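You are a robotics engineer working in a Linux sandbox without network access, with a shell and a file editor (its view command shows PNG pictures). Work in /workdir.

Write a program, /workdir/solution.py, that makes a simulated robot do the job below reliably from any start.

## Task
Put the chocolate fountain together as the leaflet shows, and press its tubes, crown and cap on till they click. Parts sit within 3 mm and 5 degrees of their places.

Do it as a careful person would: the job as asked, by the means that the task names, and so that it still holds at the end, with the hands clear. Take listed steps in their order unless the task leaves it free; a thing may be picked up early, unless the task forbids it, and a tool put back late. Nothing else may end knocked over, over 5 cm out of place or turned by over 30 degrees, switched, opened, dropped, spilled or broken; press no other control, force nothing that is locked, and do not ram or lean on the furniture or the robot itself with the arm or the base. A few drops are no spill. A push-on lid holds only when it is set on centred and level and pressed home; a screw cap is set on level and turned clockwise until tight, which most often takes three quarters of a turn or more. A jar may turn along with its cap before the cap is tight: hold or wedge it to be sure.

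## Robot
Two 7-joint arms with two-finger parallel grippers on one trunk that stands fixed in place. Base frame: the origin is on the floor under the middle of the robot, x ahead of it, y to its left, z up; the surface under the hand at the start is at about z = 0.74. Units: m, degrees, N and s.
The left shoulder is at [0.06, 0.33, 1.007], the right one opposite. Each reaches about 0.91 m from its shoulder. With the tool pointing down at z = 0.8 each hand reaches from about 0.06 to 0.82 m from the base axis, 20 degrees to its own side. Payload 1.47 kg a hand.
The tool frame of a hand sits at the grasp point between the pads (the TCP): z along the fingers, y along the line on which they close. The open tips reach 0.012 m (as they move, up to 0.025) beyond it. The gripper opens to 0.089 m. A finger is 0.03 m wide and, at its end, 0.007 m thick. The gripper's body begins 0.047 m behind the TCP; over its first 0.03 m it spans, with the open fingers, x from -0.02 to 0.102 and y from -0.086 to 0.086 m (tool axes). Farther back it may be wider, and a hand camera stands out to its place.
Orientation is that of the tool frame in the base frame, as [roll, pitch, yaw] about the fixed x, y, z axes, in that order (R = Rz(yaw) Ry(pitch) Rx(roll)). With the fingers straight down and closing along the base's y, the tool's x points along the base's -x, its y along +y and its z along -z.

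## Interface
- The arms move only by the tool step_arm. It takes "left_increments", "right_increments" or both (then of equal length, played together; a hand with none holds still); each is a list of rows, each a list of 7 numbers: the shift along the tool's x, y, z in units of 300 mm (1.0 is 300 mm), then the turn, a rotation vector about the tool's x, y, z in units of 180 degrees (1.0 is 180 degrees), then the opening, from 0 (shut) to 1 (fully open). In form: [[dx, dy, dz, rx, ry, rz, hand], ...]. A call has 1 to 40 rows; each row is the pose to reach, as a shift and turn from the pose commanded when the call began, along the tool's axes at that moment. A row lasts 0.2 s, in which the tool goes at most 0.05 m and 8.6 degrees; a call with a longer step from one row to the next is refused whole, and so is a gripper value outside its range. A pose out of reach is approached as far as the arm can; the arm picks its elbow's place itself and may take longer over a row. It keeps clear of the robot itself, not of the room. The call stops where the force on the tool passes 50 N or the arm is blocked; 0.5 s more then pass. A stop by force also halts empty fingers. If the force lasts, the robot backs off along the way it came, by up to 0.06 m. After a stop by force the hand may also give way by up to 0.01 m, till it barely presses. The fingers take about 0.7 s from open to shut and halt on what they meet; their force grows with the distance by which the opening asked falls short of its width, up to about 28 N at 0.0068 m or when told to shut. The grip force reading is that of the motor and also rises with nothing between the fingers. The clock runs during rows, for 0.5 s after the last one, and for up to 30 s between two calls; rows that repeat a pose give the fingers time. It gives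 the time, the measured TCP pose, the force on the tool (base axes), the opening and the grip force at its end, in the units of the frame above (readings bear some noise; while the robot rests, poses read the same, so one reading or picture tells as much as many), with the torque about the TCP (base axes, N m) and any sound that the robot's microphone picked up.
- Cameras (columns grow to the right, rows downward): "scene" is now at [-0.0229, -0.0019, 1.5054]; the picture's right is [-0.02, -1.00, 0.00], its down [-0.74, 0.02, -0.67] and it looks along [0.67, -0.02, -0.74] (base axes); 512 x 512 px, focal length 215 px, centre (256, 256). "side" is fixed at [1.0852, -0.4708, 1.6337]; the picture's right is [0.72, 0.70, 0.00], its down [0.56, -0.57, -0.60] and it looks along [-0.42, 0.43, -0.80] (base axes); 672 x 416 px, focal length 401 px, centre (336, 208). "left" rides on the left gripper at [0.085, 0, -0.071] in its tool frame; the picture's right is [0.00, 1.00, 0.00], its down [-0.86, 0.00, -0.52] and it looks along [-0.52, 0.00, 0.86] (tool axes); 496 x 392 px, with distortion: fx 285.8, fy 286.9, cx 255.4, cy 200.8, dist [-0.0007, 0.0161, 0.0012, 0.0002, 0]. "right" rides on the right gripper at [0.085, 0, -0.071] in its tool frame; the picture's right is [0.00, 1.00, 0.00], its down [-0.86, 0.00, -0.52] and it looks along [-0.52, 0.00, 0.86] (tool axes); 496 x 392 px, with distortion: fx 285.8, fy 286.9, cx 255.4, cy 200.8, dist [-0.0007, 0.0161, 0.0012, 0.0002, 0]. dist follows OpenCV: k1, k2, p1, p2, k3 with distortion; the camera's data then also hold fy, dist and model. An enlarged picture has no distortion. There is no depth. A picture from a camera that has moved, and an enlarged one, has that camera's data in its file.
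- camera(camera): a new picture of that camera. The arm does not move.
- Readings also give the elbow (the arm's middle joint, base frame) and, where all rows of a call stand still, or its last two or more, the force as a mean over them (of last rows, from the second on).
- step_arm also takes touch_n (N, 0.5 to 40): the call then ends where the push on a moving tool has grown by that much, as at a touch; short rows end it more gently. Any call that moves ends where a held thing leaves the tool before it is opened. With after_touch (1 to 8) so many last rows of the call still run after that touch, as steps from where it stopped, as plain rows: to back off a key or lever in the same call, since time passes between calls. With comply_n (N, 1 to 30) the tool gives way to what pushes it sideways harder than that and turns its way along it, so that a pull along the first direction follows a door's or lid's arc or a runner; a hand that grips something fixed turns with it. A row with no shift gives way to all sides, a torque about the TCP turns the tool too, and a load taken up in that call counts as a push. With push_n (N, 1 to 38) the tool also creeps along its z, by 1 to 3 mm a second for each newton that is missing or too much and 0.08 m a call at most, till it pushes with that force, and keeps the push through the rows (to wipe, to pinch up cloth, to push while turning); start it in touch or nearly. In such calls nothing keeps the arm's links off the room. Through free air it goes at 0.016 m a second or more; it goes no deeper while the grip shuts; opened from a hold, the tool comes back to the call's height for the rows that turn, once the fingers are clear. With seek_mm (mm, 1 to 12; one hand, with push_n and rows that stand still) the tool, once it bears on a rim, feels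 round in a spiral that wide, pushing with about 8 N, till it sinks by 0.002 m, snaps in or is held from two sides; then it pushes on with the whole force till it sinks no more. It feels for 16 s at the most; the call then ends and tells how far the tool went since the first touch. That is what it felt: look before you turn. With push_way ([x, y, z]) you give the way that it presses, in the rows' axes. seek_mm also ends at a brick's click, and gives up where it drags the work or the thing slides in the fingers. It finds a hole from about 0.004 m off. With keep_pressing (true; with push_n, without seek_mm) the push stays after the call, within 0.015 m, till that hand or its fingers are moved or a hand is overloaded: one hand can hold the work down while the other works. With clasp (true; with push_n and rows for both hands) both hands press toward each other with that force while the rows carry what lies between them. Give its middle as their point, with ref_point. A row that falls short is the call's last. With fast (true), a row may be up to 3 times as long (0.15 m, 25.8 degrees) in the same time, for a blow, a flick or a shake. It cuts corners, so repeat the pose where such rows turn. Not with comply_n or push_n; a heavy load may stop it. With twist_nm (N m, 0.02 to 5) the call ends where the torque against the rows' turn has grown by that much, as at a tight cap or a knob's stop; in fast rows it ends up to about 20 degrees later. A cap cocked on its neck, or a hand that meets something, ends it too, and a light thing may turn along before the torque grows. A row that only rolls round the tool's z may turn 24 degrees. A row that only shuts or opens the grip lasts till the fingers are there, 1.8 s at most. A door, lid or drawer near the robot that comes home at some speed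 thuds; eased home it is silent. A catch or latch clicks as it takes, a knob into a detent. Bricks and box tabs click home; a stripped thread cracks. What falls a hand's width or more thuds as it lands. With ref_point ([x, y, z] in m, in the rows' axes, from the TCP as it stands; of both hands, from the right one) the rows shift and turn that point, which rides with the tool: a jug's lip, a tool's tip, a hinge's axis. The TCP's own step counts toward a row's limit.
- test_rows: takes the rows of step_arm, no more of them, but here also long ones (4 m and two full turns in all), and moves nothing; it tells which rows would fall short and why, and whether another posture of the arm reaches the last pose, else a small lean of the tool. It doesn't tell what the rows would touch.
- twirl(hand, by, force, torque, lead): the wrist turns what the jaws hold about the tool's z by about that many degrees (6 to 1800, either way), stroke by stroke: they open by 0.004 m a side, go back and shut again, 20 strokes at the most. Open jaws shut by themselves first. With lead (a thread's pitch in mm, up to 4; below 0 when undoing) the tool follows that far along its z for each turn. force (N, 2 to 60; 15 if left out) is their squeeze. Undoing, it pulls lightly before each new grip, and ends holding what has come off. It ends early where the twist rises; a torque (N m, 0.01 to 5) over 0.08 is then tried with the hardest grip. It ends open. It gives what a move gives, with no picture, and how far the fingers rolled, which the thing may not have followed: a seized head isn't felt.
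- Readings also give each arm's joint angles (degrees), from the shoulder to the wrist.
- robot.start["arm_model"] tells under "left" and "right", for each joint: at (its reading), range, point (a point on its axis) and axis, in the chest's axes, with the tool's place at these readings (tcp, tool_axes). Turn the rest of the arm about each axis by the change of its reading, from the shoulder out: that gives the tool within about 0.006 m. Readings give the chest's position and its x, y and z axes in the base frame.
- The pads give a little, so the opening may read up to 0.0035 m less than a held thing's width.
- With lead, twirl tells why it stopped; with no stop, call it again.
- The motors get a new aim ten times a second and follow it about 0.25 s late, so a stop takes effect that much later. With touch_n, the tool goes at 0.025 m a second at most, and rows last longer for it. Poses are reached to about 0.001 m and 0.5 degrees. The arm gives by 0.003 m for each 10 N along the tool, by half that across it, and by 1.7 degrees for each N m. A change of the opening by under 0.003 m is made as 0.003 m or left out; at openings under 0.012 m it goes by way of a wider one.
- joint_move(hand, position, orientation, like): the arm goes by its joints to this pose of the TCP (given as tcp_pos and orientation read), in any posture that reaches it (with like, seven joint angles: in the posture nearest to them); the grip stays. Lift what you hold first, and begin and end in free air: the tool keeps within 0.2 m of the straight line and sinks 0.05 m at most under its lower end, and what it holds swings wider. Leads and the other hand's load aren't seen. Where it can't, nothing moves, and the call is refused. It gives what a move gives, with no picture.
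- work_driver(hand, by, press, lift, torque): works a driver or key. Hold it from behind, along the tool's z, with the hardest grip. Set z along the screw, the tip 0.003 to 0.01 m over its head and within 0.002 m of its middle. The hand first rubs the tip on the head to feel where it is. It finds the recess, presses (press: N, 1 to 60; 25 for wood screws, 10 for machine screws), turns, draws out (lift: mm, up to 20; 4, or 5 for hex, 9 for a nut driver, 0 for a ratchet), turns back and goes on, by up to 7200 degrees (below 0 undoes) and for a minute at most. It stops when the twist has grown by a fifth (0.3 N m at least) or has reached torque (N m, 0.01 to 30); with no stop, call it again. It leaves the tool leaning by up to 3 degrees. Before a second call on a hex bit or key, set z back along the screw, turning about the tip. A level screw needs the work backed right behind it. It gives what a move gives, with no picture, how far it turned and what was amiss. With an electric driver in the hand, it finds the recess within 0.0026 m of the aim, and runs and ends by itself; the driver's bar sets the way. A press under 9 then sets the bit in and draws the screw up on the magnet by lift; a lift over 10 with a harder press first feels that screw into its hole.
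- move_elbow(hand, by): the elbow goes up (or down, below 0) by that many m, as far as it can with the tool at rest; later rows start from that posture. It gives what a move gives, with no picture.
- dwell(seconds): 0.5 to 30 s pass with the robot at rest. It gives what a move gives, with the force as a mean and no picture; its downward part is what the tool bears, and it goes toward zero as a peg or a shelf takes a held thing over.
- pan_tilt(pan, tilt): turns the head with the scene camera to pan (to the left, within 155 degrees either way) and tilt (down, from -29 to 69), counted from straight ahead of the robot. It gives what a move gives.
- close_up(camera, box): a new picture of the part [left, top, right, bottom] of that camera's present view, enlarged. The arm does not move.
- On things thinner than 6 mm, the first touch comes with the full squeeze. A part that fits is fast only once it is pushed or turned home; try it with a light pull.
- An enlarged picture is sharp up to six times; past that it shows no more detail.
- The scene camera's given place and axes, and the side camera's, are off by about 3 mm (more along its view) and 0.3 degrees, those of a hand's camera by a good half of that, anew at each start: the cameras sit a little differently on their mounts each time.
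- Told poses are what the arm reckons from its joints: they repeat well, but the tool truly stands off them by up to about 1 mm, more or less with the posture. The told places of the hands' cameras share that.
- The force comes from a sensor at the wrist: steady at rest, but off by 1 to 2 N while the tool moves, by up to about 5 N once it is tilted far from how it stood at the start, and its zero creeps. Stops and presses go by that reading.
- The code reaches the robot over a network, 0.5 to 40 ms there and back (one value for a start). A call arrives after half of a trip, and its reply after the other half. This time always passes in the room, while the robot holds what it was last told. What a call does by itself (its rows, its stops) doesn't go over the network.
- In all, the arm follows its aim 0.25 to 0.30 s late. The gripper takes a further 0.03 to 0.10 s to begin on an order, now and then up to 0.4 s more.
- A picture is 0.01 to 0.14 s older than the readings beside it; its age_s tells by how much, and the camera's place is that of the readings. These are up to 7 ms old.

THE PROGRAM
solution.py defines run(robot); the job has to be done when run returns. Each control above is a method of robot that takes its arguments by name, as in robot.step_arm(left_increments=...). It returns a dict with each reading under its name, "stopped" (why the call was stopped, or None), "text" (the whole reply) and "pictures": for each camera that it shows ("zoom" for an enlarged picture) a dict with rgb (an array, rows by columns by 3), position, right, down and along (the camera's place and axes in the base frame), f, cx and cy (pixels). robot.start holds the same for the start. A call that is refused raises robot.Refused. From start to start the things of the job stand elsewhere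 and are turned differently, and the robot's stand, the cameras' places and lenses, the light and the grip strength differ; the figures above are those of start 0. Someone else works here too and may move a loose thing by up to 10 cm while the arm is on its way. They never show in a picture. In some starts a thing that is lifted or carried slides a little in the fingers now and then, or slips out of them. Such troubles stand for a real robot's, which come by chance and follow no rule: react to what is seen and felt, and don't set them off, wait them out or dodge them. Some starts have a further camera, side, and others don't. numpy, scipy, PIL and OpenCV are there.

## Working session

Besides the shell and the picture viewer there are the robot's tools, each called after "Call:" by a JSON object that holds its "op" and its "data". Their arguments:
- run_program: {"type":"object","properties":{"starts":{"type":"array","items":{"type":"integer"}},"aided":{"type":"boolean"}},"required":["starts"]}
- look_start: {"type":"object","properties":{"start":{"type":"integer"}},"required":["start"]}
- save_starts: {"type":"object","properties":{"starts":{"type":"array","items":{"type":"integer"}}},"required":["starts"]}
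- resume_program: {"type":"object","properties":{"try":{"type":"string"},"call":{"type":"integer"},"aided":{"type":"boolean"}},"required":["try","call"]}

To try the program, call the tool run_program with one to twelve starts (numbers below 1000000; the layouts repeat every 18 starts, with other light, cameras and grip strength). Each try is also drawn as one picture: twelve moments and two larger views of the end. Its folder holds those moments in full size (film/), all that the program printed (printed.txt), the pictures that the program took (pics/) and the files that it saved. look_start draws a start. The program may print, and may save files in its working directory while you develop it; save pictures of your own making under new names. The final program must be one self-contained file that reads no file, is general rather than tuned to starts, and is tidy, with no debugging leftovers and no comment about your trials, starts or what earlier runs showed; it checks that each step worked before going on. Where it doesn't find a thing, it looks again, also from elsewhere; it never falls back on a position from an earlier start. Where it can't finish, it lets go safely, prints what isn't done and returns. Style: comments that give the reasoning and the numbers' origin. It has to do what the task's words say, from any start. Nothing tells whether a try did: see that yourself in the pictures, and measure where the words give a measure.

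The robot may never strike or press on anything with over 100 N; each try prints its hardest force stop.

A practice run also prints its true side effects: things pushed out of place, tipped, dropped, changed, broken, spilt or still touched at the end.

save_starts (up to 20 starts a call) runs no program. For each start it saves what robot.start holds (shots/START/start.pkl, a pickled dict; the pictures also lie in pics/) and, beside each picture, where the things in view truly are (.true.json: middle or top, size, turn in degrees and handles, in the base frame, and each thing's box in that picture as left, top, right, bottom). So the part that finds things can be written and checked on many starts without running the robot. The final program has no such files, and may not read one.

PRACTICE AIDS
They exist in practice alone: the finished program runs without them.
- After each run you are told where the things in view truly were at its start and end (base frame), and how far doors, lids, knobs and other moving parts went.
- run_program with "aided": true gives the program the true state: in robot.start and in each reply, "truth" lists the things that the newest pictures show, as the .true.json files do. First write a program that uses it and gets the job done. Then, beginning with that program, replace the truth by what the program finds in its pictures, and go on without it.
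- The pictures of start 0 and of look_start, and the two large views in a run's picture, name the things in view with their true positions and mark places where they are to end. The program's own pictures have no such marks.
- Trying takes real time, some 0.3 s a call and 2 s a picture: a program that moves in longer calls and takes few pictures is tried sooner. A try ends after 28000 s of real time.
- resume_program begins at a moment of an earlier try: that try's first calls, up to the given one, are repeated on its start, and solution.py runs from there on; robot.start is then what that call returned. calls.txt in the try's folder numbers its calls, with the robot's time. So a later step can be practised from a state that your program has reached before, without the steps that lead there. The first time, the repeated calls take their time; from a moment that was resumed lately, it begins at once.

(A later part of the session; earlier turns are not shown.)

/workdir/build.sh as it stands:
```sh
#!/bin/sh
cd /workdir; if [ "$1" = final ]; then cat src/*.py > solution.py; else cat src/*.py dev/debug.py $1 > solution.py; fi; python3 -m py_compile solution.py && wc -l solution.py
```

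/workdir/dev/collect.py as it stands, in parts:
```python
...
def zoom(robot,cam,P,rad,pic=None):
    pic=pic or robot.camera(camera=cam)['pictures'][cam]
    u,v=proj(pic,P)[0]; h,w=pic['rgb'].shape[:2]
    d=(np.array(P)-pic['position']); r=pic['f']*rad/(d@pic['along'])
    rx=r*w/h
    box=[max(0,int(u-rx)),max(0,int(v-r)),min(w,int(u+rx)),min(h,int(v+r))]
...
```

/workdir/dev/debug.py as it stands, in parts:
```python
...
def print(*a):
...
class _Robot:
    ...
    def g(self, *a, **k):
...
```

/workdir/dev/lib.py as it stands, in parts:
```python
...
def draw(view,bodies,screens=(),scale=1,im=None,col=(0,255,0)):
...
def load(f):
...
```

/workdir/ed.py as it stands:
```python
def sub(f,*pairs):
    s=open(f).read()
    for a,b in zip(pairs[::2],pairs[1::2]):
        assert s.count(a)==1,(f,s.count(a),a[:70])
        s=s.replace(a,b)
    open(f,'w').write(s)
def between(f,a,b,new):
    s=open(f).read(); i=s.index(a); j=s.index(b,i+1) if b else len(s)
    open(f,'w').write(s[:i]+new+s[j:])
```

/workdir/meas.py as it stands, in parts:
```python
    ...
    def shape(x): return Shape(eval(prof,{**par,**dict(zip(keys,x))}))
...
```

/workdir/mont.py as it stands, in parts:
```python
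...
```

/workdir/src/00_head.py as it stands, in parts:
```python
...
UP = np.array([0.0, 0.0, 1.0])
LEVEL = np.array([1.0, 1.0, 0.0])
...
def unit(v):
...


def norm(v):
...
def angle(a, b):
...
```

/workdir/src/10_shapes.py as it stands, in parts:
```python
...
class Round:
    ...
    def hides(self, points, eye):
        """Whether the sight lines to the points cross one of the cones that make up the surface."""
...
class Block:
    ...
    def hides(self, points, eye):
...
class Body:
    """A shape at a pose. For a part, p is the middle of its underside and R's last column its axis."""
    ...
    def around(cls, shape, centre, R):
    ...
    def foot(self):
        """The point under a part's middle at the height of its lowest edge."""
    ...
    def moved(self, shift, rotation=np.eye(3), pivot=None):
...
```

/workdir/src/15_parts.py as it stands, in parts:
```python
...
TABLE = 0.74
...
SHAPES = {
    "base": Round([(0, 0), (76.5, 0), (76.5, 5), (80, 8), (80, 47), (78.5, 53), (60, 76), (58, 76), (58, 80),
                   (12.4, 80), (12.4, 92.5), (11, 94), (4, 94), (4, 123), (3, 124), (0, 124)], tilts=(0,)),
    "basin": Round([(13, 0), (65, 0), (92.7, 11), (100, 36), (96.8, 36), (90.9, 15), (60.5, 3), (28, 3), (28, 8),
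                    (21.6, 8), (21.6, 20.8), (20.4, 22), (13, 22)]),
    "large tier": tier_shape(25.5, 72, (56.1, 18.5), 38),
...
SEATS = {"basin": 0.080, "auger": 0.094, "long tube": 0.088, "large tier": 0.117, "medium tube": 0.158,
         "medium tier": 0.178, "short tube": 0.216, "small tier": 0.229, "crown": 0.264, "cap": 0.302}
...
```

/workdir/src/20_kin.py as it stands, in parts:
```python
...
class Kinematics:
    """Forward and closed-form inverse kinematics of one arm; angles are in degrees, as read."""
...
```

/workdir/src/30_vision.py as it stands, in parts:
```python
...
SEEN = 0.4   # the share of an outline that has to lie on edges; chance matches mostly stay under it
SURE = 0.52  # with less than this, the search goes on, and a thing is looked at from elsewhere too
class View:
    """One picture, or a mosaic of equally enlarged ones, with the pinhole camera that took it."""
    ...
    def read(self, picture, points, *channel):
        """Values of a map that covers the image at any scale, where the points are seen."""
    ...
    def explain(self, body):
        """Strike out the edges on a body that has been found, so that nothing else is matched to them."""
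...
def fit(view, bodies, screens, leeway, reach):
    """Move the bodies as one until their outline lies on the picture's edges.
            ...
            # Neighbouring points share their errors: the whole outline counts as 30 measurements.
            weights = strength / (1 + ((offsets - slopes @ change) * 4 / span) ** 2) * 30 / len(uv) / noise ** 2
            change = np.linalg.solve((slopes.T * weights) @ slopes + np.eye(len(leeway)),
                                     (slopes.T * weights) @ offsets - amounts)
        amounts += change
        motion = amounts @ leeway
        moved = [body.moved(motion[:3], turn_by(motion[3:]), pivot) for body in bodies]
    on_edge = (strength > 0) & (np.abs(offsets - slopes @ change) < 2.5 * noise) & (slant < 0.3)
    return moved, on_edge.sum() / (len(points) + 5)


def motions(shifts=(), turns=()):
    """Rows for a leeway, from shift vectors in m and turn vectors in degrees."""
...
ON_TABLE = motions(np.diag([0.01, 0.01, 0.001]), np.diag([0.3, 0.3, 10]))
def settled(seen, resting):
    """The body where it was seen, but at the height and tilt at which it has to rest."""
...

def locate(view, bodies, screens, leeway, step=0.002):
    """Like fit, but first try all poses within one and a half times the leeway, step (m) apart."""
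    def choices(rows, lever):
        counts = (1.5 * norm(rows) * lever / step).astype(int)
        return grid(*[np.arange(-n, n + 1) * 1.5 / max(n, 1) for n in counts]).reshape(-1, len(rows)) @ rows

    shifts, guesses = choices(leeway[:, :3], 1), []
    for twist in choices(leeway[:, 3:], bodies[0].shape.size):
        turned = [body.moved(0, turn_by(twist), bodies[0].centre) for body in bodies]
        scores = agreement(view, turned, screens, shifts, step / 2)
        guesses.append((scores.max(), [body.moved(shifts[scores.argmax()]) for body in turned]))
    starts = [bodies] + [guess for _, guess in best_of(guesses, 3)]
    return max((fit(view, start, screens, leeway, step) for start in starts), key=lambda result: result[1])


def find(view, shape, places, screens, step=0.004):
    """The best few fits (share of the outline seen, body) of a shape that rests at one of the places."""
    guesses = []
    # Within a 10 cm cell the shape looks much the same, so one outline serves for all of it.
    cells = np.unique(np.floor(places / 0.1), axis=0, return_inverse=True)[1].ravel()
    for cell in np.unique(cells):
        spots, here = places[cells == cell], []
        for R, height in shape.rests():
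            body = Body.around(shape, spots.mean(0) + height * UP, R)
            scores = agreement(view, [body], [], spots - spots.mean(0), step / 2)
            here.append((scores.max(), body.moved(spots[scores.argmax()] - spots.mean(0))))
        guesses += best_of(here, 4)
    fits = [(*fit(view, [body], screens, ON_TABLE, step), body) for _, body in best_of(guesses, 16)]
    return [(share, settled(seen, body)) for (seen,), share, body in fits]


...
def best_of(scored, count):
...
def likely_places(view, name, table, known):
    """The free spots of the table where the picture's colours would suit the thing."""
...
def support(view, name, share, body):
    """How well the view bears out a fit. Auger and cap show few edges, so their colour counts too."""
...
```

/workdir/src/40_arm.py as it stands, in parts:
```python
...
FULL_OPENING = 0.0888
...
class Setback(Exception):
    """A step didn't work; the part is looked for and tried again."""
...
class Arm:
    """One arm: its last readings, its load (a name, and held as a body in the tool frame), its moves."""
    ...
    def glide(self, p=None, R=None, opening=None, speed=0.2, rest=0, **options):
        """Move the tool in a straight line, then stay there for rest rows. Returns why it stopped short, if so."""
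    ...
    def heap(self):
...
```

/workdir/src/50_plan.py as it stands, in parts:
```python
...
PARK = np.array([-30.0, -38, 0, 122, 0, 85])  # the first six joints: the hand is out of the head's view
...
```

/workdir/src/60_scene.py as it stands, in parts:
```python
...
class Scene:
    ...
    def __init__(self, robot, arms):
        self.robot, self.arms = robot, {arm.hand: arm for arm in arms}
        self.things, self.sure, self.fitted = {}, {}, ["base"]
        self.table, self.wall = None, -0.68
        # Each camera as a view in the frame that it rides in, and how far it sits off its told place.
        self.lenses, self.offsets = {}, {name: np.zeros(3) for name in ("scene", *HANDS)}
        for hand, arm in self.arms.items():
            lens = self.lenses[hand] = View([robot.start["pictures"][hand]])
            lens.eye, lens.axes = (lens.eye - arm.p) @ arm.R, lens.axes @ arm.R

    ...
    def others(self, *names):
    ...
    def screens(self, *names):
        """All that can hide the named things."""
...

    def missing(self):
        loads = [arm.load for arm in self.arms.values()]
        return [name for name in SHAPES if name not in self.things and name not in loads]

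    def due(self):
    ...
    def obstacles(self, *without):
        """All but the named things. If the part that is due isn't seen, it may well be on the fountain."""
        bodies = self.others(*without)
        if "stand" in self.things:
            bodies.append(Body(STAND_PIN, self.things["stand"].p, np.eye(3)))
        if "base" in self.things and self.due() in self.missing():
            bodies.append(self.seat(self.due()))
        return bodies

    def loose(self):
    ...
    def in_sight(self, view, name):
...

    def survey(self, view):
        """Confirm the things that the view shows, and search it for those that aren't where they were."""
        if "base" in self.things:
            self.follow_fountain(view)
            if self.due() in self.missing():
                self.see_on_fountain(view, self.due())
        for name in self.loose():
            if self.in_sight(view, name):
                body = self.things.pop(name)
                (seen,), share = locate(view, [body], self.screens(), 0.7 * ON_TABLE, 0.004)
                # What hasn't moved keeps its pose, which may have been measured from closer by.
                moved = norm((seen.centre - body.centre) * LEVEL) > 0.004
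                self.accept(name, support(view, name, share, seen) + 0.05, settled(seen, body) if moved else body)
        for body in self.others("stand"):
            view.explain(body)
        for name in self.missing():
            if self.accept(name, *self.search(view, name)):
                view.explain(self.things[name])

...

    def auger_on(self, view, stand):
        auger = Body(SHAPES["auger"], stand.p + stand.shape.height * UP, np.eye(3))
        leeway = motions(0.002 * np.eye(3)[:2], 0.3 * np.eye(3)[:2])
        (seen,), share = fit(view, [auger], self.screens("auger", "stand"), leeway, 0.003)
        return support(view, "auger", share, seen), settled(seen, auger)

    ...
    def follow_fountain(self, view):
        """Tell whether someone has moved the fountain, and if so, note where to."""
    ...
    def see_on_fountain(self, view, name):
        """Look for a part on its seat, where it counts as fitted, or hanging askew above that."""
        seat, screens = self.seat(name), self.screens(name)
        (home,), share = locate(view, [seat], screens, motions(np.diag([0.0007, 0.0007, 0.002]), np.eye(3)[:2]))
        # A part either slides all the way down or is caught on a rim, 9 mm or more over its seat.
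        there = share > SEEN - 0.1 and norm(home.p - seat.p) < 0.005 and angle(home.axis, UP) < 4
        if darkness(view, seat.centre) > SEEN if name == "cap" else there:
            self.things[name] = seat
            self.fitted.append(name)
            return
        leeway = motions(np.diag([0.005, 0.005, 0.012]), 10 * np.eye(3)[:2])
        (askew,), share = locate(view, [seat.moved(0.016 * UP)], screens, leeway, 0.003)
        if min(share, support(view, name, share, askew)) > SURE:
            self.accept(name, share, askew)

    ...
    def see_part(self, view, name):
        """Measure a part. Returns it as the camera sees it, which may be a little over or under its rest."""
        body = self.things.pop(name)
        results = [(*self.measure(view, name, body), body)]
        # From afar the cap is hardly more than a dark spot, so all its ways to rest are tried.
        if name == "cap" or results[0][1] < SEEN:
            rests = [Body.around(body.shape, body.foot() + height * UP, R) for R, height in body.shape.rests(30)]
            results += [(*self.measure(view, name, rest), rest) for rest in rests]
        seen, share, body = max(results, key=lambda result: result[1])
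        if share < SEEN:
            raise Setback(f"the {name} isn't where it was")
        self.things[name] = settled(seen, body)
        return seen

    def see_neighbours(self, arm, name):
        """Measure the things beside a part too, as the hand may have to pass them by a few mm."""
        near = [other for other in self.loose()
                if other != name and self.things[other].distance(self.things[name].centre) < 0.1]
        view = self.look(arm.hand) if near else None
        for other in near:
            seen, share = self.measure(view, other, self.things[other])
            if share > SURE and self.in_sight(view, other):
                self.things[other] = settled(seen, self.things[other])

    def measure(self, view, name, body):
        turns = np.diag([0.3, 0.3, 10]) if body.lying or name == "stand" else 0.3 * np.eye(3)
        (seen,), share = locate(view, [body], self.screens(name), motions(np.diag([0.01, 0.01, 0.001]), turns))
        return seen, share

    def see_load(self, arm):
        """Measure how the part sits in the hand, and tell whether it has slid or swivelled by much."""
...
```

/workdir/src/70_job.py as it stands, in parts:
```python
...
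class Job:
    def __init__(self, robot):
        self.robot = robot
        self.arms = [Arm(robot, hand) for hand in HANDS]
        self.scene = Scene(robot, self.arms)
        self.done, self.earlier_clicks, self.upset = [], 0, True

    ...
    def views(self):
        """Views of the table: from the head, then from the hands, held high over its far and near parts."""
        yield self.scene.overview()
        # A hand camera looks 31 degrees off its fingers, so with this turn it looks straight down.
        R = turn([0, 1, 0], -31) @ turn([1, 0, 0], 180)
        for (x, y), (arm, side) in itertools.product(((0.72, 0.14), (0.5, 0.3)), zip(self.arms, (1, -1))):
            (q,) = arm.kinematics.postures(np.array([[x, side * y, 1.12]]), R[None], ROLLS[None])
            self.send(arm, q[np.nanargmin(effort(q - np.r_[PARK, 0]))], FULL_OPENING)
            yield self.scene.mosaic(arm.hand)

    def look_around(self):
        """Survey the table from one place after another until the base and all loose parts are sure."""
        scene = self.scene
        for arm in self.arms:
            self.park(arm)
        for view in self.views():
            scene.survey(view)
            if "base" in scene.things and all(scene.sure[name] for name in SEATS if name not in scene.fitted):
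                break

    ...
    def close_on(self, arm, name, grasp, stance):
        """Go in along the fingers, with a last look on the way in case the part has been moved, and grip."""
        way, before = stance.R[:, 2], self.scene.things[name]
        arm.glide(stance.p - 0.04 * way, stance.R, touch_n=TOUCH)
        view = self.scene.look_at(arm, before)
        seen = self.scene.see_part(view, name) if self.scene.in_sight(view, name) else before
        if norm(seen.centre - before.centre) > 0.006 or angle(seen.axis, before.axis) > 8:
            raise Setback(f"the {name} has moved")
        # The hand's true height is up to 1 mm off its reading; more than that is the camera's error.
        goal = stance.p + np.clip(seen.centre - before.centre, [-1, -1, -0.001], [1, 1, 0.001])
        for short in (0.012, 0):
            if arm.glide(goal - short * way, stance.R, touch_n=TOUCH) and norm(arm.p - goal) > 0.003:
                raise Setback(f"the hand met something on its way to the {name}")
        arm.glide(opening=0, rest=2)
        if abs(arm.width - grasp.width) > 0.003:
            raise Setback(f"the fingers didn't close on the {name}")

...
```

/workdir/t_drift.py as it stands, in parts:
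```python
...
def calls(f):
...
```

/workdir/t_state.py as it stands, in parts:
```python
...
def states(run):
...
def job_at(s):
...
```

View /workdir/pics/m.png

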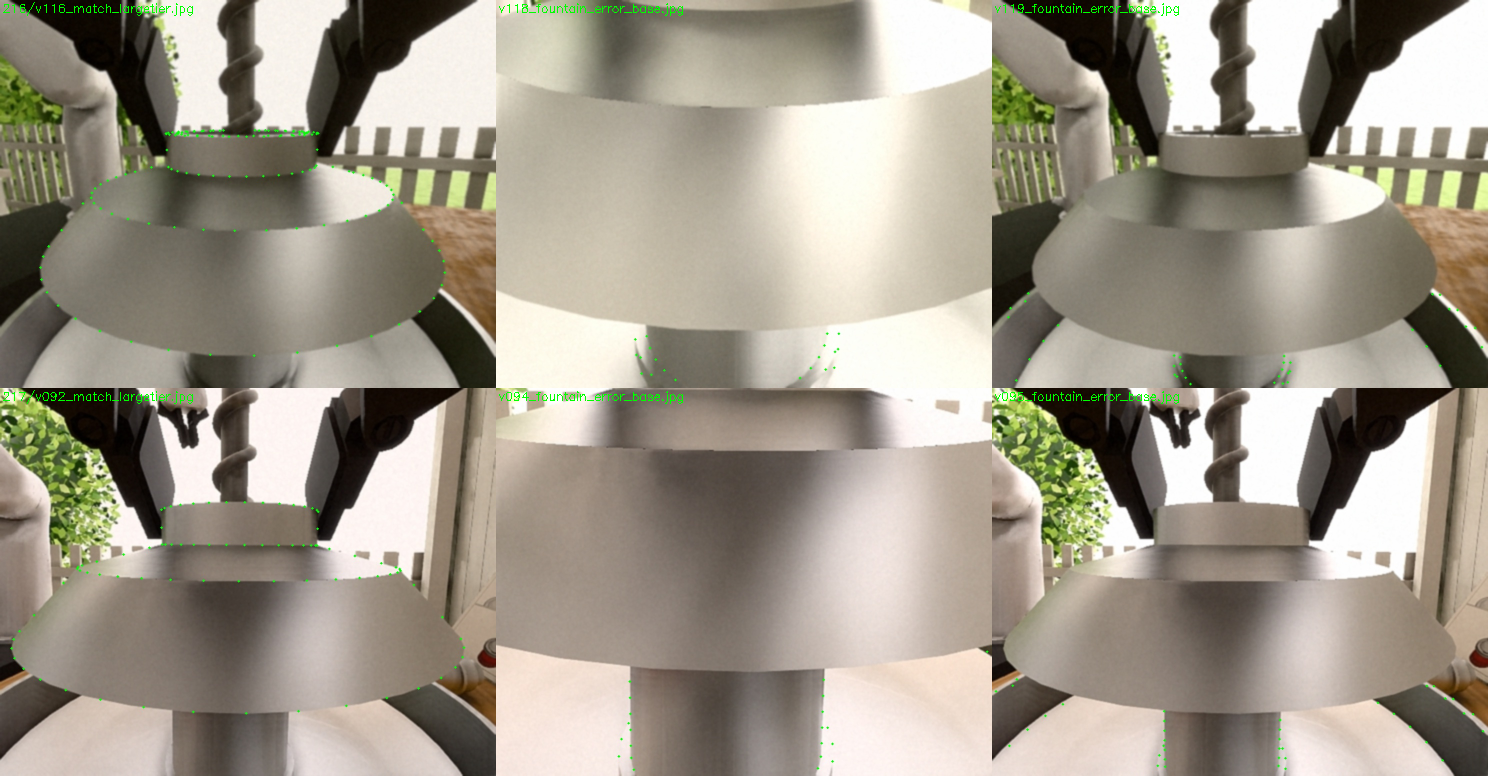

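```bash
cd /workdir && ls -t dev; cat $(ls -t dev/*.py | grep -v "drop\|debug\|lib" | head -1)
```

```text
debug.py
drop.py
x4.py
x3.py
x2.py
lib.py
x1.py
collect.py
shape0.py
base0.py
def _run(robot):
    Kinematics.__init__=lambda *a:None
    arm=Arm(robot,'left'); p=arm.p; R=arm.R
    for d in (.009,.022):
        if arm.glide(p-d*UP,R,touch_n=3): break
    while arm.force[2]<36:
        s=arm.glide(arm.p-.002*UP,opening=arm.width,rest=2)
        builtins.print('%.0f:%.1f%s'%(arm.force[2],arm.width*1000,'!'*arm.clicks),end=' ')
        if s: break
    arm.glide(p,R)
```

```bash
cd /workdir && cat > dev/x5.py <<'E'
def _run(robot):
    Kinematics.__init__=lambda *a:None
    _note=Arm.note
    def note(s,r): s.T=np.array(r['right_ft_torque']); return _note(s,r)
    Arm.note=note
    arm=Arm(robot,'right'); arm.opening=0; R=arm.R; c=np.array([.5378,-.0195,.9272]); a=unit(R[:,2]*LEVEL); s=np.cross(UP,a)
    for da,ds in ((-3,0),(-2,0),(-1,0),(0,0),(1,0),(2,0),(3,0),(0,2),(0,-2),(0,3)):
        o=c+(da*a+ds*s)/1000
        arm.glide(np.r_[arm.p[:2],c[2]+.012],R,speed=.05); arm.glide(o+.003*UP,R,rest=2); F0,T0=arm.force,arm.T
        st=arm.glide(o-.006*UP,R,touch_n=2.5,speed=.006); z=arm.p[2]-c[2]; e=(arm.p-c)*1000
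        txt='%d %d at %.1f %.1f z %.1f %s'%(da,ds,e@a,e@s,z*1000,'T' if st else '-')
        if st:
            arm.glide(arm.p-.0015*UP,rest=2); F,T=arm.force-F0,arm.T-T0; r=np.cross(F,T)/(F@F)*1000
            txt+=' F %s T %s r %.0f %.0f'%(F.round(1),T.round(3),r@a,r@s)
        builtins.print(txt)
    for da in (-3,3):
        o=c+da*a/1000
        arm.glide(np.r_[arm.p[:2],c[2]+.012],R,speed=.05); arm.glide(o+.003*UP,R,rest=2); arm.glide(o-.006*UP,R,touch_n=2.5,speed=.006); t=_t[0]
        arm.glide(push_n=3, seek_mm=4, push_way=(-UP @ arm.R).tolist(), rest=3); e=(arm.p-c)*1000
        builtins.print('seek',da,'%.1f %.1f %.1f'%(e@a,e@s,e[2]),arm.force,'%.1fs'%(_t[0]-t)); robot.camera(camera='right')
E
./build.sh dev/x5.py
```

```text
1822 solution.py
```

Call:
{"op": "resume_program", "data": {"try": "027_start217", "call": 231}}

```text
start 217: the program ran to its end; ended at 412 s after 48 calls; force stops 0; side effects: choc tier is still touched; picture: runs/028_start217/film.png
truly, at the start (base frame, m): fountain base middle [0.538, -0.014, 0.802], turned -180.0 degrees; fountain basin middle [0.6, 0.2, 0.758], turned -90.0 degrees; auger middle [0.737, -0.208, 0.873], turned -107.0 degrees; large tier middle [0.523, -0.2, 0.759], turned -74.0 degrees; medium tier middle [0.502, -0.516, 0.757], turned -122.0 degrees; small tier middle [0.809, -0.344, 0.756], turned -58.0 degrees; long tower tube middle [0.693, 0.03, 0.768], turned 76.0 degrees; medium tower tube middle [0.76, 0.251, 0.766], turned -166.0 degrees; short tower tube middle [0.737, 0.391, 0.762], turned -159.0 degrees; crown middle [0.785, -0.505, 0.756], turned -114.0 degrees; auger cap middle [0.682, -0.048, 0.749], turned 99.0 degrees
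truly, at the end (base frame, m): fountain base middle [0.538, -0.014, 0.802], turned -180.0 degrees; fountain basin middle [0.538, -0.014, 0.838], turned -120.0 degrees; auger middle [0.538, -0.014, 0.944], turned -35.0 degrees; large tier middle [0.538, -0.015, 0.881], turned -89.0 degrees; medium tier middle [0.502, -0.516, 0.757], turned -122.0 degrees; small tier middle [0.809, -0.344, 0.756], turned -58.0 degrees; long tower tube middle [0.538, -0.014, 0.87], turned -124.0 degrees; medium tower tube middle [0.76, 0.251, 0.766], turned -166.0 degrees; short tower tube middle [0.737, 0.391, 0.762], turned -159.0 degrees; crown middle [0.785, -0.505, 0.756], turned -114.0 degrees; auger cap middle [0.682, -0.048, 0.749], turned 99.0 degrees; auger stand middle [0.737, -0.208, 0.766], turned -107.0 degrees
-3 0 at -3.6 0.2 z 0.1 T F [-0.2 -0.6  3.8] T [0.08 0.1  0.  ] r 25 22
-2 0 at -1.6 -0.0 z -0.3 T F [-0.5 -0.3  3.1] T [ 0.1   0.05 -0.02] r 32 10
-1 0 at -0.4 -0.1 z -2.4 T F [0.2 0.2 0.3] T [0.03 0.01 0.02] r 28 -11
0 0 at 0.3 -0.7 z -5.6 -
1 0 at 0.3 0.2 z -6.2 -
2 0 at 2.2 -0.7 z 0.7 T F [-0.1 -0.5  1.3] T [-0.05  0.01  0.02] r -30 17
3 0 at 3.2 0.8 z 0.0 T F [ 0.2 -0.2  0. ] T [0.01 0.02 0.03] r -61 87
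0 2 at 0.1 1.6 z -1.8 T F [0.7 0.4 1.4] T [ 0.09 -0.03  0.  ] r 45 -24
0 -2 at 0.0 -2.1 z -0.3 T F [-0.5 -0.4  3.7] T [0.03 0.12 0.01] r 14 30
0 3 at 0.1 2.1 z -2.3 T F [ 0.9 -0.1  1.5] T [ 0.06 -0.07 -0.05] r 37 -43
seek -3 0.0 0.1 -18.3 [ 0.5 -0.1  0.2] 6.5s
seek 3 2.7 0.3 -14.6 [ 1.1 -0.9 -0.2] 5.2s
t 412 cpu 0 clicks 0 seeks 2
```

```bash
cd /workdir && grep -B14 "basin isn't where" runs/027_start218/log.txt | grep " v" | cut -c8-150;  python3 mont.py -c 3 -s 0.5 runs/027_start218/v07[67]*.jpg runs/027_start218/v069*.jpg $(ls runs/027_start218/v03*measure_basin.jpg | head -3)
```

```text
  v0 survey crown share 0.85 n 192 shift [-3.5 2.8 -0.1] turn 0.0
  v0 survey cap share 0.56 n 151 shift [-2.1 -2.0 0.0] turn 4.5
  v14 survey; missing []
  v15 measure basin share 0.85 n 275 shift [-1.3 -1.5 -2.4] turn 0.0
  v16 measure basin share 0.08 n 250 shift [-0.7 -2.2 0.4] turn 0.0ls: cannot access 'runs/027_start218/v03*measure_basin.jpg': No such file or directory
```

View /workdir/pics/m.png

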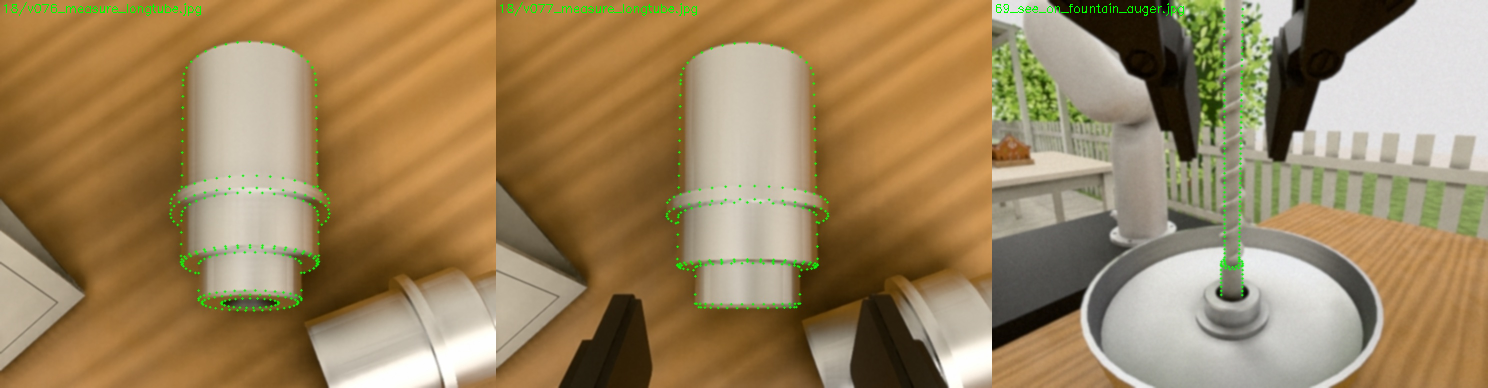

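```bash
cd /workdir && cat > e_.py <<'E'
from ed import *
f='src/30_vision.py'
sub(f,'''    return moved, on_edge.sum() / (len(points) + 5)
''','''    # A short piece of outline matches by chance: whole ones have 100 points or more.
    return moved, on_edge.sum() / max(len(points) + 5, 70)
''','''def locate(view, bodies''','''def leaning(view, body, screens):
    """A part tilted as the view shows it, as when it has fallen onto another, with its foot on the table."""
    for reach in (0.006, 0.003):
        (body,), _ = fit(view, [body], screens, motions(np.diag([0.01, 0.01, 0.003]), 10 * np.eye(3)), reach)
        sight = body.centre - view.eye
        body = body.moved(sight * (TABLE - body.foot()[2]) / min(sight[2], -0.02))
    return body


def locate(view, bodies''','''def find(view, shape, places, screens, step=0.004):
    """The best few fits (share of the outline seen, body) of a shape that rests at one of the places."""
    guesses = []
''','''def find(view, shape, places, screens, askew, step=0.004):
    """The best few fits (share of the outline seen, body) of a shape that rests, or leans askew, at the places."""
    guesses, rests = [], list(shape.rests(15, range(6, 180, 12)) if askew else shape.rests())
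''','''        for R, height in shape.rests():
            body = Body.around(shape, spots''','''        for R, height in rests:
            body = Body.around(shape, spots''','''    fits = [(*fit(view, [body], screens, ON_TABLE, step), body) for _, body in best_of(guesses, 16)]
''','''    bodies = [leaning(view, body, screens) if askew else body for _, body in best_of(guesses, 16)]
    fits = [(*fit(view, [body], screens, ON_TABLE, step), body) for body in bodies]
''')
E
python3 e_.py; cat > t_views.py <<'E'
exec(open('t_state.py').read())
def mosaics(run):
    d='runs/%s_start%s/pics/'%tuple(run.split('_')); groups=[]
    for j in sorted(glob.glob(d+'*zoom.json')):
        c=json.load(open(j)); c['file']=j[:-4]+'png'
        if groups and np.allclose(groups[-1][0]['position'],c['position'],atol=3e-4) and abs(groups[-1][0]['f']-c['f'])<.01 and not any(abs(g['cx']-c['cx'])+abs(g['cy']-c['cy'])<1 for g in groups[-1]): groups[-1].append(c)
        else: groups.append([c])
    return [g for g in groups if len(g)>=4]
def view_of(g,shift=0):
    return View([{**{k:np.array(v) for k,v in c.items() if k!='file'},'rgb':cv2.imread(c['file'])[...,::-1]} for c in g],shift)
E
python3 - <<'E'
import os; os.chdir('/workdir')
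exec(open('t_views.py').read())
for run in ('027_216','027_217','027_218','027_219','027_220','027_221','026_219','026_217'):
    print(run,[(g[0]['file'][-12:-9],len(g)) for g in mosaics(run)][-12:])
E
```

```text
027_216 [('014', 8), ('060', 8), ('092', 8), ('194', 8), ('330', 8), ('418', 8), ('490', 8), ('538', 8), ('584', 8), ('646', 8), ('693', 8)]
027_217 [('014', 8), ('055', 8), ('153', 8), ('231', 8), ('286', 8), ('342', 8), ('359', 8), ('376', 8), ('392', 8), ('409', 8)]
027_218 [('015', 8), ('054', 8), ('113', 8), ('223', 8), ('281', 8), ('348', 8), ('452', 8), ('493', 8), ('535', 8), ('576', 8), ('617', 8)]
027_219 [('013', 8), ('057', 8), ('104', 8), ('148', 8), ('192', 8), ('235', 8)]
027_220 [('014', 8), ('056', 8), ('155', 8), ('234', 8), ('299', 8), ('341', 8), ('389', 8), ('436', 8), ('484', 8)]
027_221 [('014', 8), ('054', 8), ('083', 8), ('178', 8), ('250', 8), ('314', 8), ('351', 8), ('372', 8), ('393', 8), ('446', 8)]
026_219 [('013', 8), ('118', 8), ('162', 8), ('204', 8), ('246', 8), ('288', 8)]
026_217 [('014', 8), ('054', 8), ('163', 8), ('206', 8), ('248', 8), ('256', 8), ('298', 8)]
```

```bash
cd /workdir && python3 - <<'E'
import glob,json,cv2
for j in sorted(glob.glob('/workdir/runs/027_start220/pics/*zoom.json')):
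    if 305<int(j[-13:-10])<325: c=json.load(open(j)); print(j[-13:-10],{k:c[k] for k in ('f','cx','cy','position')},cv2.imread(j[:-4]+'png').shape)
E
```

```text
306 {'f': 1119.0, 'cx': -536.9, 'cy': -39.8, 'position': [-0.025, 0.0002, 1.5021]} (512, 512, 3)
311 {'f': 568.2, 'cx': 506.9, 'cy': 397.3, 'position': [0.7559, 0.1402, 1.224]} (388, 496, 3)
312 {'f': 569.8, 'cx': 507.7, 'cy': 9.8, 'position': [0.7559, 0.1402, 1.224]} (388, 496, 3)
313 {'f': 568.2, 'cx': 17.9, 'cy': 397.3, 'position': [0.7559, 0.1402, 1.224]} (388, 496, 3)
314 {'f': 569.8, 'cx': 17.2, 'cy': 9.8, 'position': [0.7559, 0.1402, 1.224]} (388, 496, 3)
320 {'f': 568.2, 'cx': 506.9, 'cy': 397.3, 'position': [0.7555, -0.1411, 1.2229]} (388, 496, 3)
321 {'f': 569.8, 'cx': 507.7, 'cy': 9.8, 'position': [0.7555, -0.1411, 1.2233]} (388, 496, 3)
322 {'f': 568.2, 'cx': 17.9, 'cy': 397.3, 'position': [0.7554, -0.1414, 1.2238]} (388, 496, 3)
323 {'f': 569.8, 'cx': 17.2, 'cy': 9.8, 'position': [0.7554, -0.1416, 1.2243]} (388, 496, 3)
```

```bash
cd /workdir && cat > e_.py <<'E'
from ed import *
f='src/60_scene.py'
between(f,'    def survey(self, view):','    def auger_on(self','''    def survey(self, view, askew):
        """Confirm the things that the view shows, and search it for all that are missing or in doubt."""
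        if "base" in self.things:
            self.follow_fountain(view)
            if self.due() in self.doubtful():
                self.see_on_fountain(view, self.due())
        for name in self.loose():
            if self.in_sight(view, name):
                body = self.things.pop(name)
                (seen,), share = locate(view, [body], self.screens(), 0.7 * ON_TABLE, 0.004)
                # What hasn't moved keeps its pose, which may have been measured from closer by.
                moved = norm((seen.centre - body.centre) * LEVEL) > 0.004
                share = support(view, name, share, seen) + 0.05
                if share > SEEN:
                    self.accept(name, max(share, self.shares[name]), settled(seen, body) if moved else body)
        doubtful = self.doubtful()
        for body in self.others("stand", *doubtful):
            view.explain(body)
        # All that rests as it should is found first, so that its edges don't mislead the wider search.
        for wider in (False, True)[:1 + askew]:
            for name in self.doubtful():
                if name in SEATS or not wider:
                    self.accept(name, *self.search(view, name, wider))
                if name not in self.doubtful():
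                    view.explain(self.things[name])

    def accept(self, name, share, body):
        """Note a match, unless a better one is known."""
        if share > (self.shares[name] if name in self.things else SEEN):
            self.things[name], self.shares[name] = body, share

    def search(self, view, name, askew):
        """The best match in the view for a thing, with the share of its outline that is seen."""
        if name == "auger" and "stand" in self.things:
            share, body = self.auger_on(view, self.things["stand"])
            if share > SEEN:
                return share, body
        places = likely_places(view, name, self.table, self.others(*self.doubtful()))
        for arm in self.arms.values():
            places = places[~arm.heap().hides(places, view.eye)]
        found = find(view, SHAPES[name], places, self.screens(*self.doubtful()), askew)
        found = [(support(view, name, share, body), body) for share, body in found]
        if name == "stand" and "auger" not in self.fitted:
            # A plain brown block is easily mistaken; the auger that stands on it is not.
            found = [(share + self.auger_on(view, body)[0], body) for share, body in found]
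        return best_of([*found, (0.0, None)], 1)[0]

''')
sub(f,'self.things, self.sure, self.fitted','self.things, self.shares, self.fitted','''    def missing(self):
        loads = [arm.load for arm in self.arms.values()]
        return [name for name in SHAPES if name not in self.things and name not in loads]
''','''    def doubtful(self):
        """The things whose place is not known, or not for sure."""
        known = [name for name in self.things if self.shares.get(name, 1) > SURE]
        return [name for name in SHAPES if name not in known + [arm.load for arm in self.arms.values()]]
''','self.due() in self.missing():\n            bodies','self.due() in self.doubtful():\n            bodies','''            self.things[name] = seat
            self.fitted''','''            self.things[name], self.shares[name] = seat, 1
            self.fitted''','''        results = [(*self.measure(view, name, body), body)]
        # From afar the cap is hardly more than a dark spot, so all its ways to rest are tried.
        if name == "cap" or results[0][1] < SEEN:
            rests = [Body.around(body.shape, body.foot() + height * UP, R) for R, height in body.shape.rests(30)]
            results += [(*self.measure(view, name, rest), rest) for rest in rests]
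        seen, share, body = max(results, key=lambda result: result[1])
        if share < SEEN:
            raise Setback(f"the {name} isn't where it was")
        self.things[name] = settled(seen, body)
        return seen
''','''        found = [self.measure(view, name, body)]
        # From afar the cap is hardly more than a dark spot, so all its ways to rest are tried.
        if name == "cap" or found[0][0] < SEEN:
            rests = [Body.around(body.shape, body.foot() + height * UP, R) for R, height in body.shape.rests(30)]
            found += [self.measure(view, name, rest) for rest in rests]
        if body.foot()[2] < TABLE + 0.01:
            # With its tilt left free, any outline fits a little better.
            share, seen, tilted = self.measure(view, name, leaning(view, found[0][1], self.screens()))
            found.append((share - 0.08, seen, tilted))
        share, seen, body = best_of(found, 1)[0]
        if share < SEEN:
            raise Setback(f"the {name} isn't where it was")
        self.accept(name, 1, body)
        return seen
''','''            seen, share = self.measure(view, other, self.things[other])
            if share > SURE and self.in_sight(view, other):
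                self.things[other] = settled(seen, self.things[other])
''','''            share, _, body = self.measure(view, other, self.things[other])
            if share > SURE and self.in_sight(view, other):
                self.things[other] = body
''','''    def measure(self, view, name, body):
''','''    def measure(self, view, name, body):
        """Fit a body that may have shifted and turned. Returns the share, and the body as seen and as it rests."""
''','''turns))
        return seen, share
''','''turns))
        return share, seen, settled(seen, body)
''')
sub('src/70_job.py','''            scene.survey(view)
            if "base" in scene.things and all(scene.sure[name] for name in SEATS if name not in scene.fitted):
''','''            scene.survey(view, askew=self.has_gripped)
            if set(scene.doubtful()) <= {"stand"}:
''','self.done, self.earlier_clicks, self.upset = [], 0, True','self.done, self.earlier_clicks, self.upset, self.has_gripped = [], 0, True, False','''        arm.glide(opening=0, rest=2)
        if abs''','''        arm.glide(opening=0, rest=2)
        self.has_gripped = True
        if abs''','np.r_[PARK, 0]))], FULL_OPENING)','np.r_[PARK, 0]))], 0)')
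E
python3 e_.py; sed -i "s/atol=3e-4) and abs(groups\[-1\]\[0\]\['f'\]-c\['f'\])<.01/atol=3e-3) and abs(groups[-1][0]['f']-c['f'])<2/" t_views.py; cat > t_drop.py <<'E'
exec(open('t_views.py').read())
TRUE={'027_216':('medium tube',[0.67, 0.033, 0.766]),'027_217':('medium tube',[0.759, 0.257, 0.766]),'027_218':('large tier',[0.698, -0.047, 0.771]),'027_219':('basin',[0.751, 0.127, 0.781]),'027_220':('medium tube',[0.765, -0.044, 0.766]),'027_221':('medium tube',[0.629, -0.073, 0.766]),'026_219':('auger',[0.598, -0.206, 0.787]),'026_217':('auger',[0.606, -0.092, 0.749])}
def rd(f):
    f=open(f,'rb'); out=[]
    while True:
        try: out.append(pickle.load(f))
        except EOFError: return out
for run in ARGS:
    name,true=TRUE[run]; s=[x for x in states(run) if x[0]=='pick'][-1]; M=mosaics(run); C=rd('runs/%s_start%s/calls.pkl'%tuple(run.split('_')))
    k=max([i for i in range(len(M)-4) if len(M[i])==8 and all(len(m)==4 for m in M[i+1:i+5])] or [len(M)-1]) if run!='027_217' else len(M)-1
    for i,g in enumerate(M[k:k+5]):
        job,S=job_at(s); S.fitted=[n for n in S.fitted if n!=name]; S.things.pop(name,0); S.things.pop('medium tube',0); S.shares={n:1 for n in S.things}
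        v=view_of(g,s[5]['scene'] if len(g)==8 else 0)
        for a in job.arms:
            a.q=np.r_[PARK,0]; a.width=.0888
            for c in C:
                if c[2]==a.hand and norm(np.array(c[5])+Rotation.from_euler('xyz',c[6],degrees=True).apply([.085,0,-.071])-v.eye)<.004: a.q=np.array(c[4])
        t=time.time(); S.survey(v,True); b=S.things.get(name)
        print(run,i,name,b and '%.2f err %s tilt %.0f'%(S.shares[name],((b.centre-true)*1000).round(),angle(b.axis,UP)),'doubt',[(n,round(S.shares[n],2) if n in S.things else None) for n in S.doubtful()],'%.0fs'%(time.time()-t),flush=True)
        cv2.imwrite('pics/d_%s_%d.jpg'%(run,i),draw(v,list(S.things.values())))
E
(python3 t_drop.py 027_216 027_217 027_218 026_219 > /tmp/a1 2>&1 & python3 t_drop.py 027_219 027_220 027_221 026_217 > /tmp/a3 2>&1; wait); cat /tmp/a1 /tmp/a3
```

```text
027_216 0 medium tube 0.65 err [ 182. -621.   11.] tilt 140 doubt [] 58s
027_216 1 medium tube 0.53 err [196.  59.   0.] tilt 103 doubt [] 13s
027_216 2 medium tube 0.54 err [ 0. -1. -0.] tilt 85 doubt [] 15s
027_216 3 medium tube 0.58 err [-1. -1.  0.] tilt 83 doubt [] 18s
027_216 4 medium tube 0.67 err [ 1. -2. -0.] tilt 84 doubt [] 22s
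027_217 0 medium tube 0.55 err [ 0. -1.  0.] tilt 90 doubt [] 6s
027_218 0 large tier 0.89 err [2. 0. 0.] tilt 10 doubt [('stand', np.float64(0.51))] 98s
027_218 1 large tier 0.85 err [ 1. -2. -0.] tilt 10 doubt [('medium tube', np.float64(0.49))] 27s
027_218 2 large tier 0.88 err [ 0. -1.  0.] tilt 10 doubt [] 24s
027_218 3 large tier 0.48 err [ 48. 337.  28.] tilt 113 doubt [('large tier', np.float64(0.48))] 10s
027_218 4 large tier 0.93 err [-381. -454.   35.] tilt 102 doubt [] 12s
026_219 0 auger 0.48 err [225.  21.  20.] tilt 126 doubt [('auger', np.float64(0.48))] 27s
026_219 1 auger 0.86 err [156.  86.  40.] tilt 42 doubt [] 8s
026_219 2 auger None doubt [('auger', None)] 10s
026_219 3 auger 0.77 err [-64. 276.  45.] tilt 146 doubt [] 5s
026_219 4 auger 0.69 err [-51.  81.  49.] tilt 150 doubt [('medium tube', np.float64(0.47))] 30s
027_219 0 basin 0.92 err [ 2. -0. -2.] tilt 20 doubt [] 156s
027_219 1 basin 0.54 err [ 56. 189.  54.] tilt 79 doubt [] 32s
027_219 2 basin 0.80 err [-1. -1. -2.] tilt 19 doubt [('medium tube', None)] 43s
027_219 3 basin 0.90 err [-1.  2. -2.] tilt 20 doubt [] 32s
027_219 4 basin 0.69 err [-351. -698.   38.] tilt 54 doubt [('medium tube', np.float64(0.47))] 36s
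027_220 0 medium tube 0.61 err [117. 168.  11.] tilt 140 doubt [] 51s
027_220 1 medium tube 0.49 err [-2. -2. -0.] tilt 86 doubt [('medium tube', np.float64(0.49))] 16s
027_220 2 medium tube 0.64 err [-0. -2. -0.] tilt 84 doubt [] 17s
027_220 3 medium tube 0.54 err [-0. -3. -0.] tilt 84 doubt [] 17s
027_220 4 medium tube 0.70 err [ 0. -3. -0.] tilt 83 doubt [] 13s
027_221 0 medium tube 0.56 err [ 45. 144.   0.] tilt 99 doubt [] 15s
026_217 0 auger None doubt [('auger', None)] 70s
026_217 1 auger 0.45 err [149. 343.  87.] tilt 150 doubt [('auger', np.float64(0.45))] 18s
026_217 2 auger 0.96 err [-5. -2. -1.] tilt 90 doubt [('medium tube', np.float64(0.5))] 18s
026_217 3 auger 0.91 err [147. 370.  90.] tilt 30 doubt [] 16s
026_217 4 auger 0.87 err [-5. -2. -1.] tilt 90 doubt [('medium tube', np.float64(0.47))] 16s
```

```bash
cd /workdir && python3 mont.py -c 2 -s 0.4 pics/d_027_216_0.jpg pics/d_027_220_0.jpg && cp pics/m.png pics/m1.png && python3 mont.py -c 4 -s 0.415 pics/d_027_216_1.jpg pics/d_027_218_4.jpg pics/d_027_219_4.jpg pics/d_026_219_1.jpg && python3 -c "
import cv2,numpy as np
a=cv2.imread('pics/m1.png');b=cv2.imread('pics/m.png');b=cv2.resize(b,(a.shape[1],int(b.shape[0]*a.shape[1]/b.shape[1])));cv2.imwrite('pics/m.png',np.vstack([a,b]))"
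```

```text
(no output)
```

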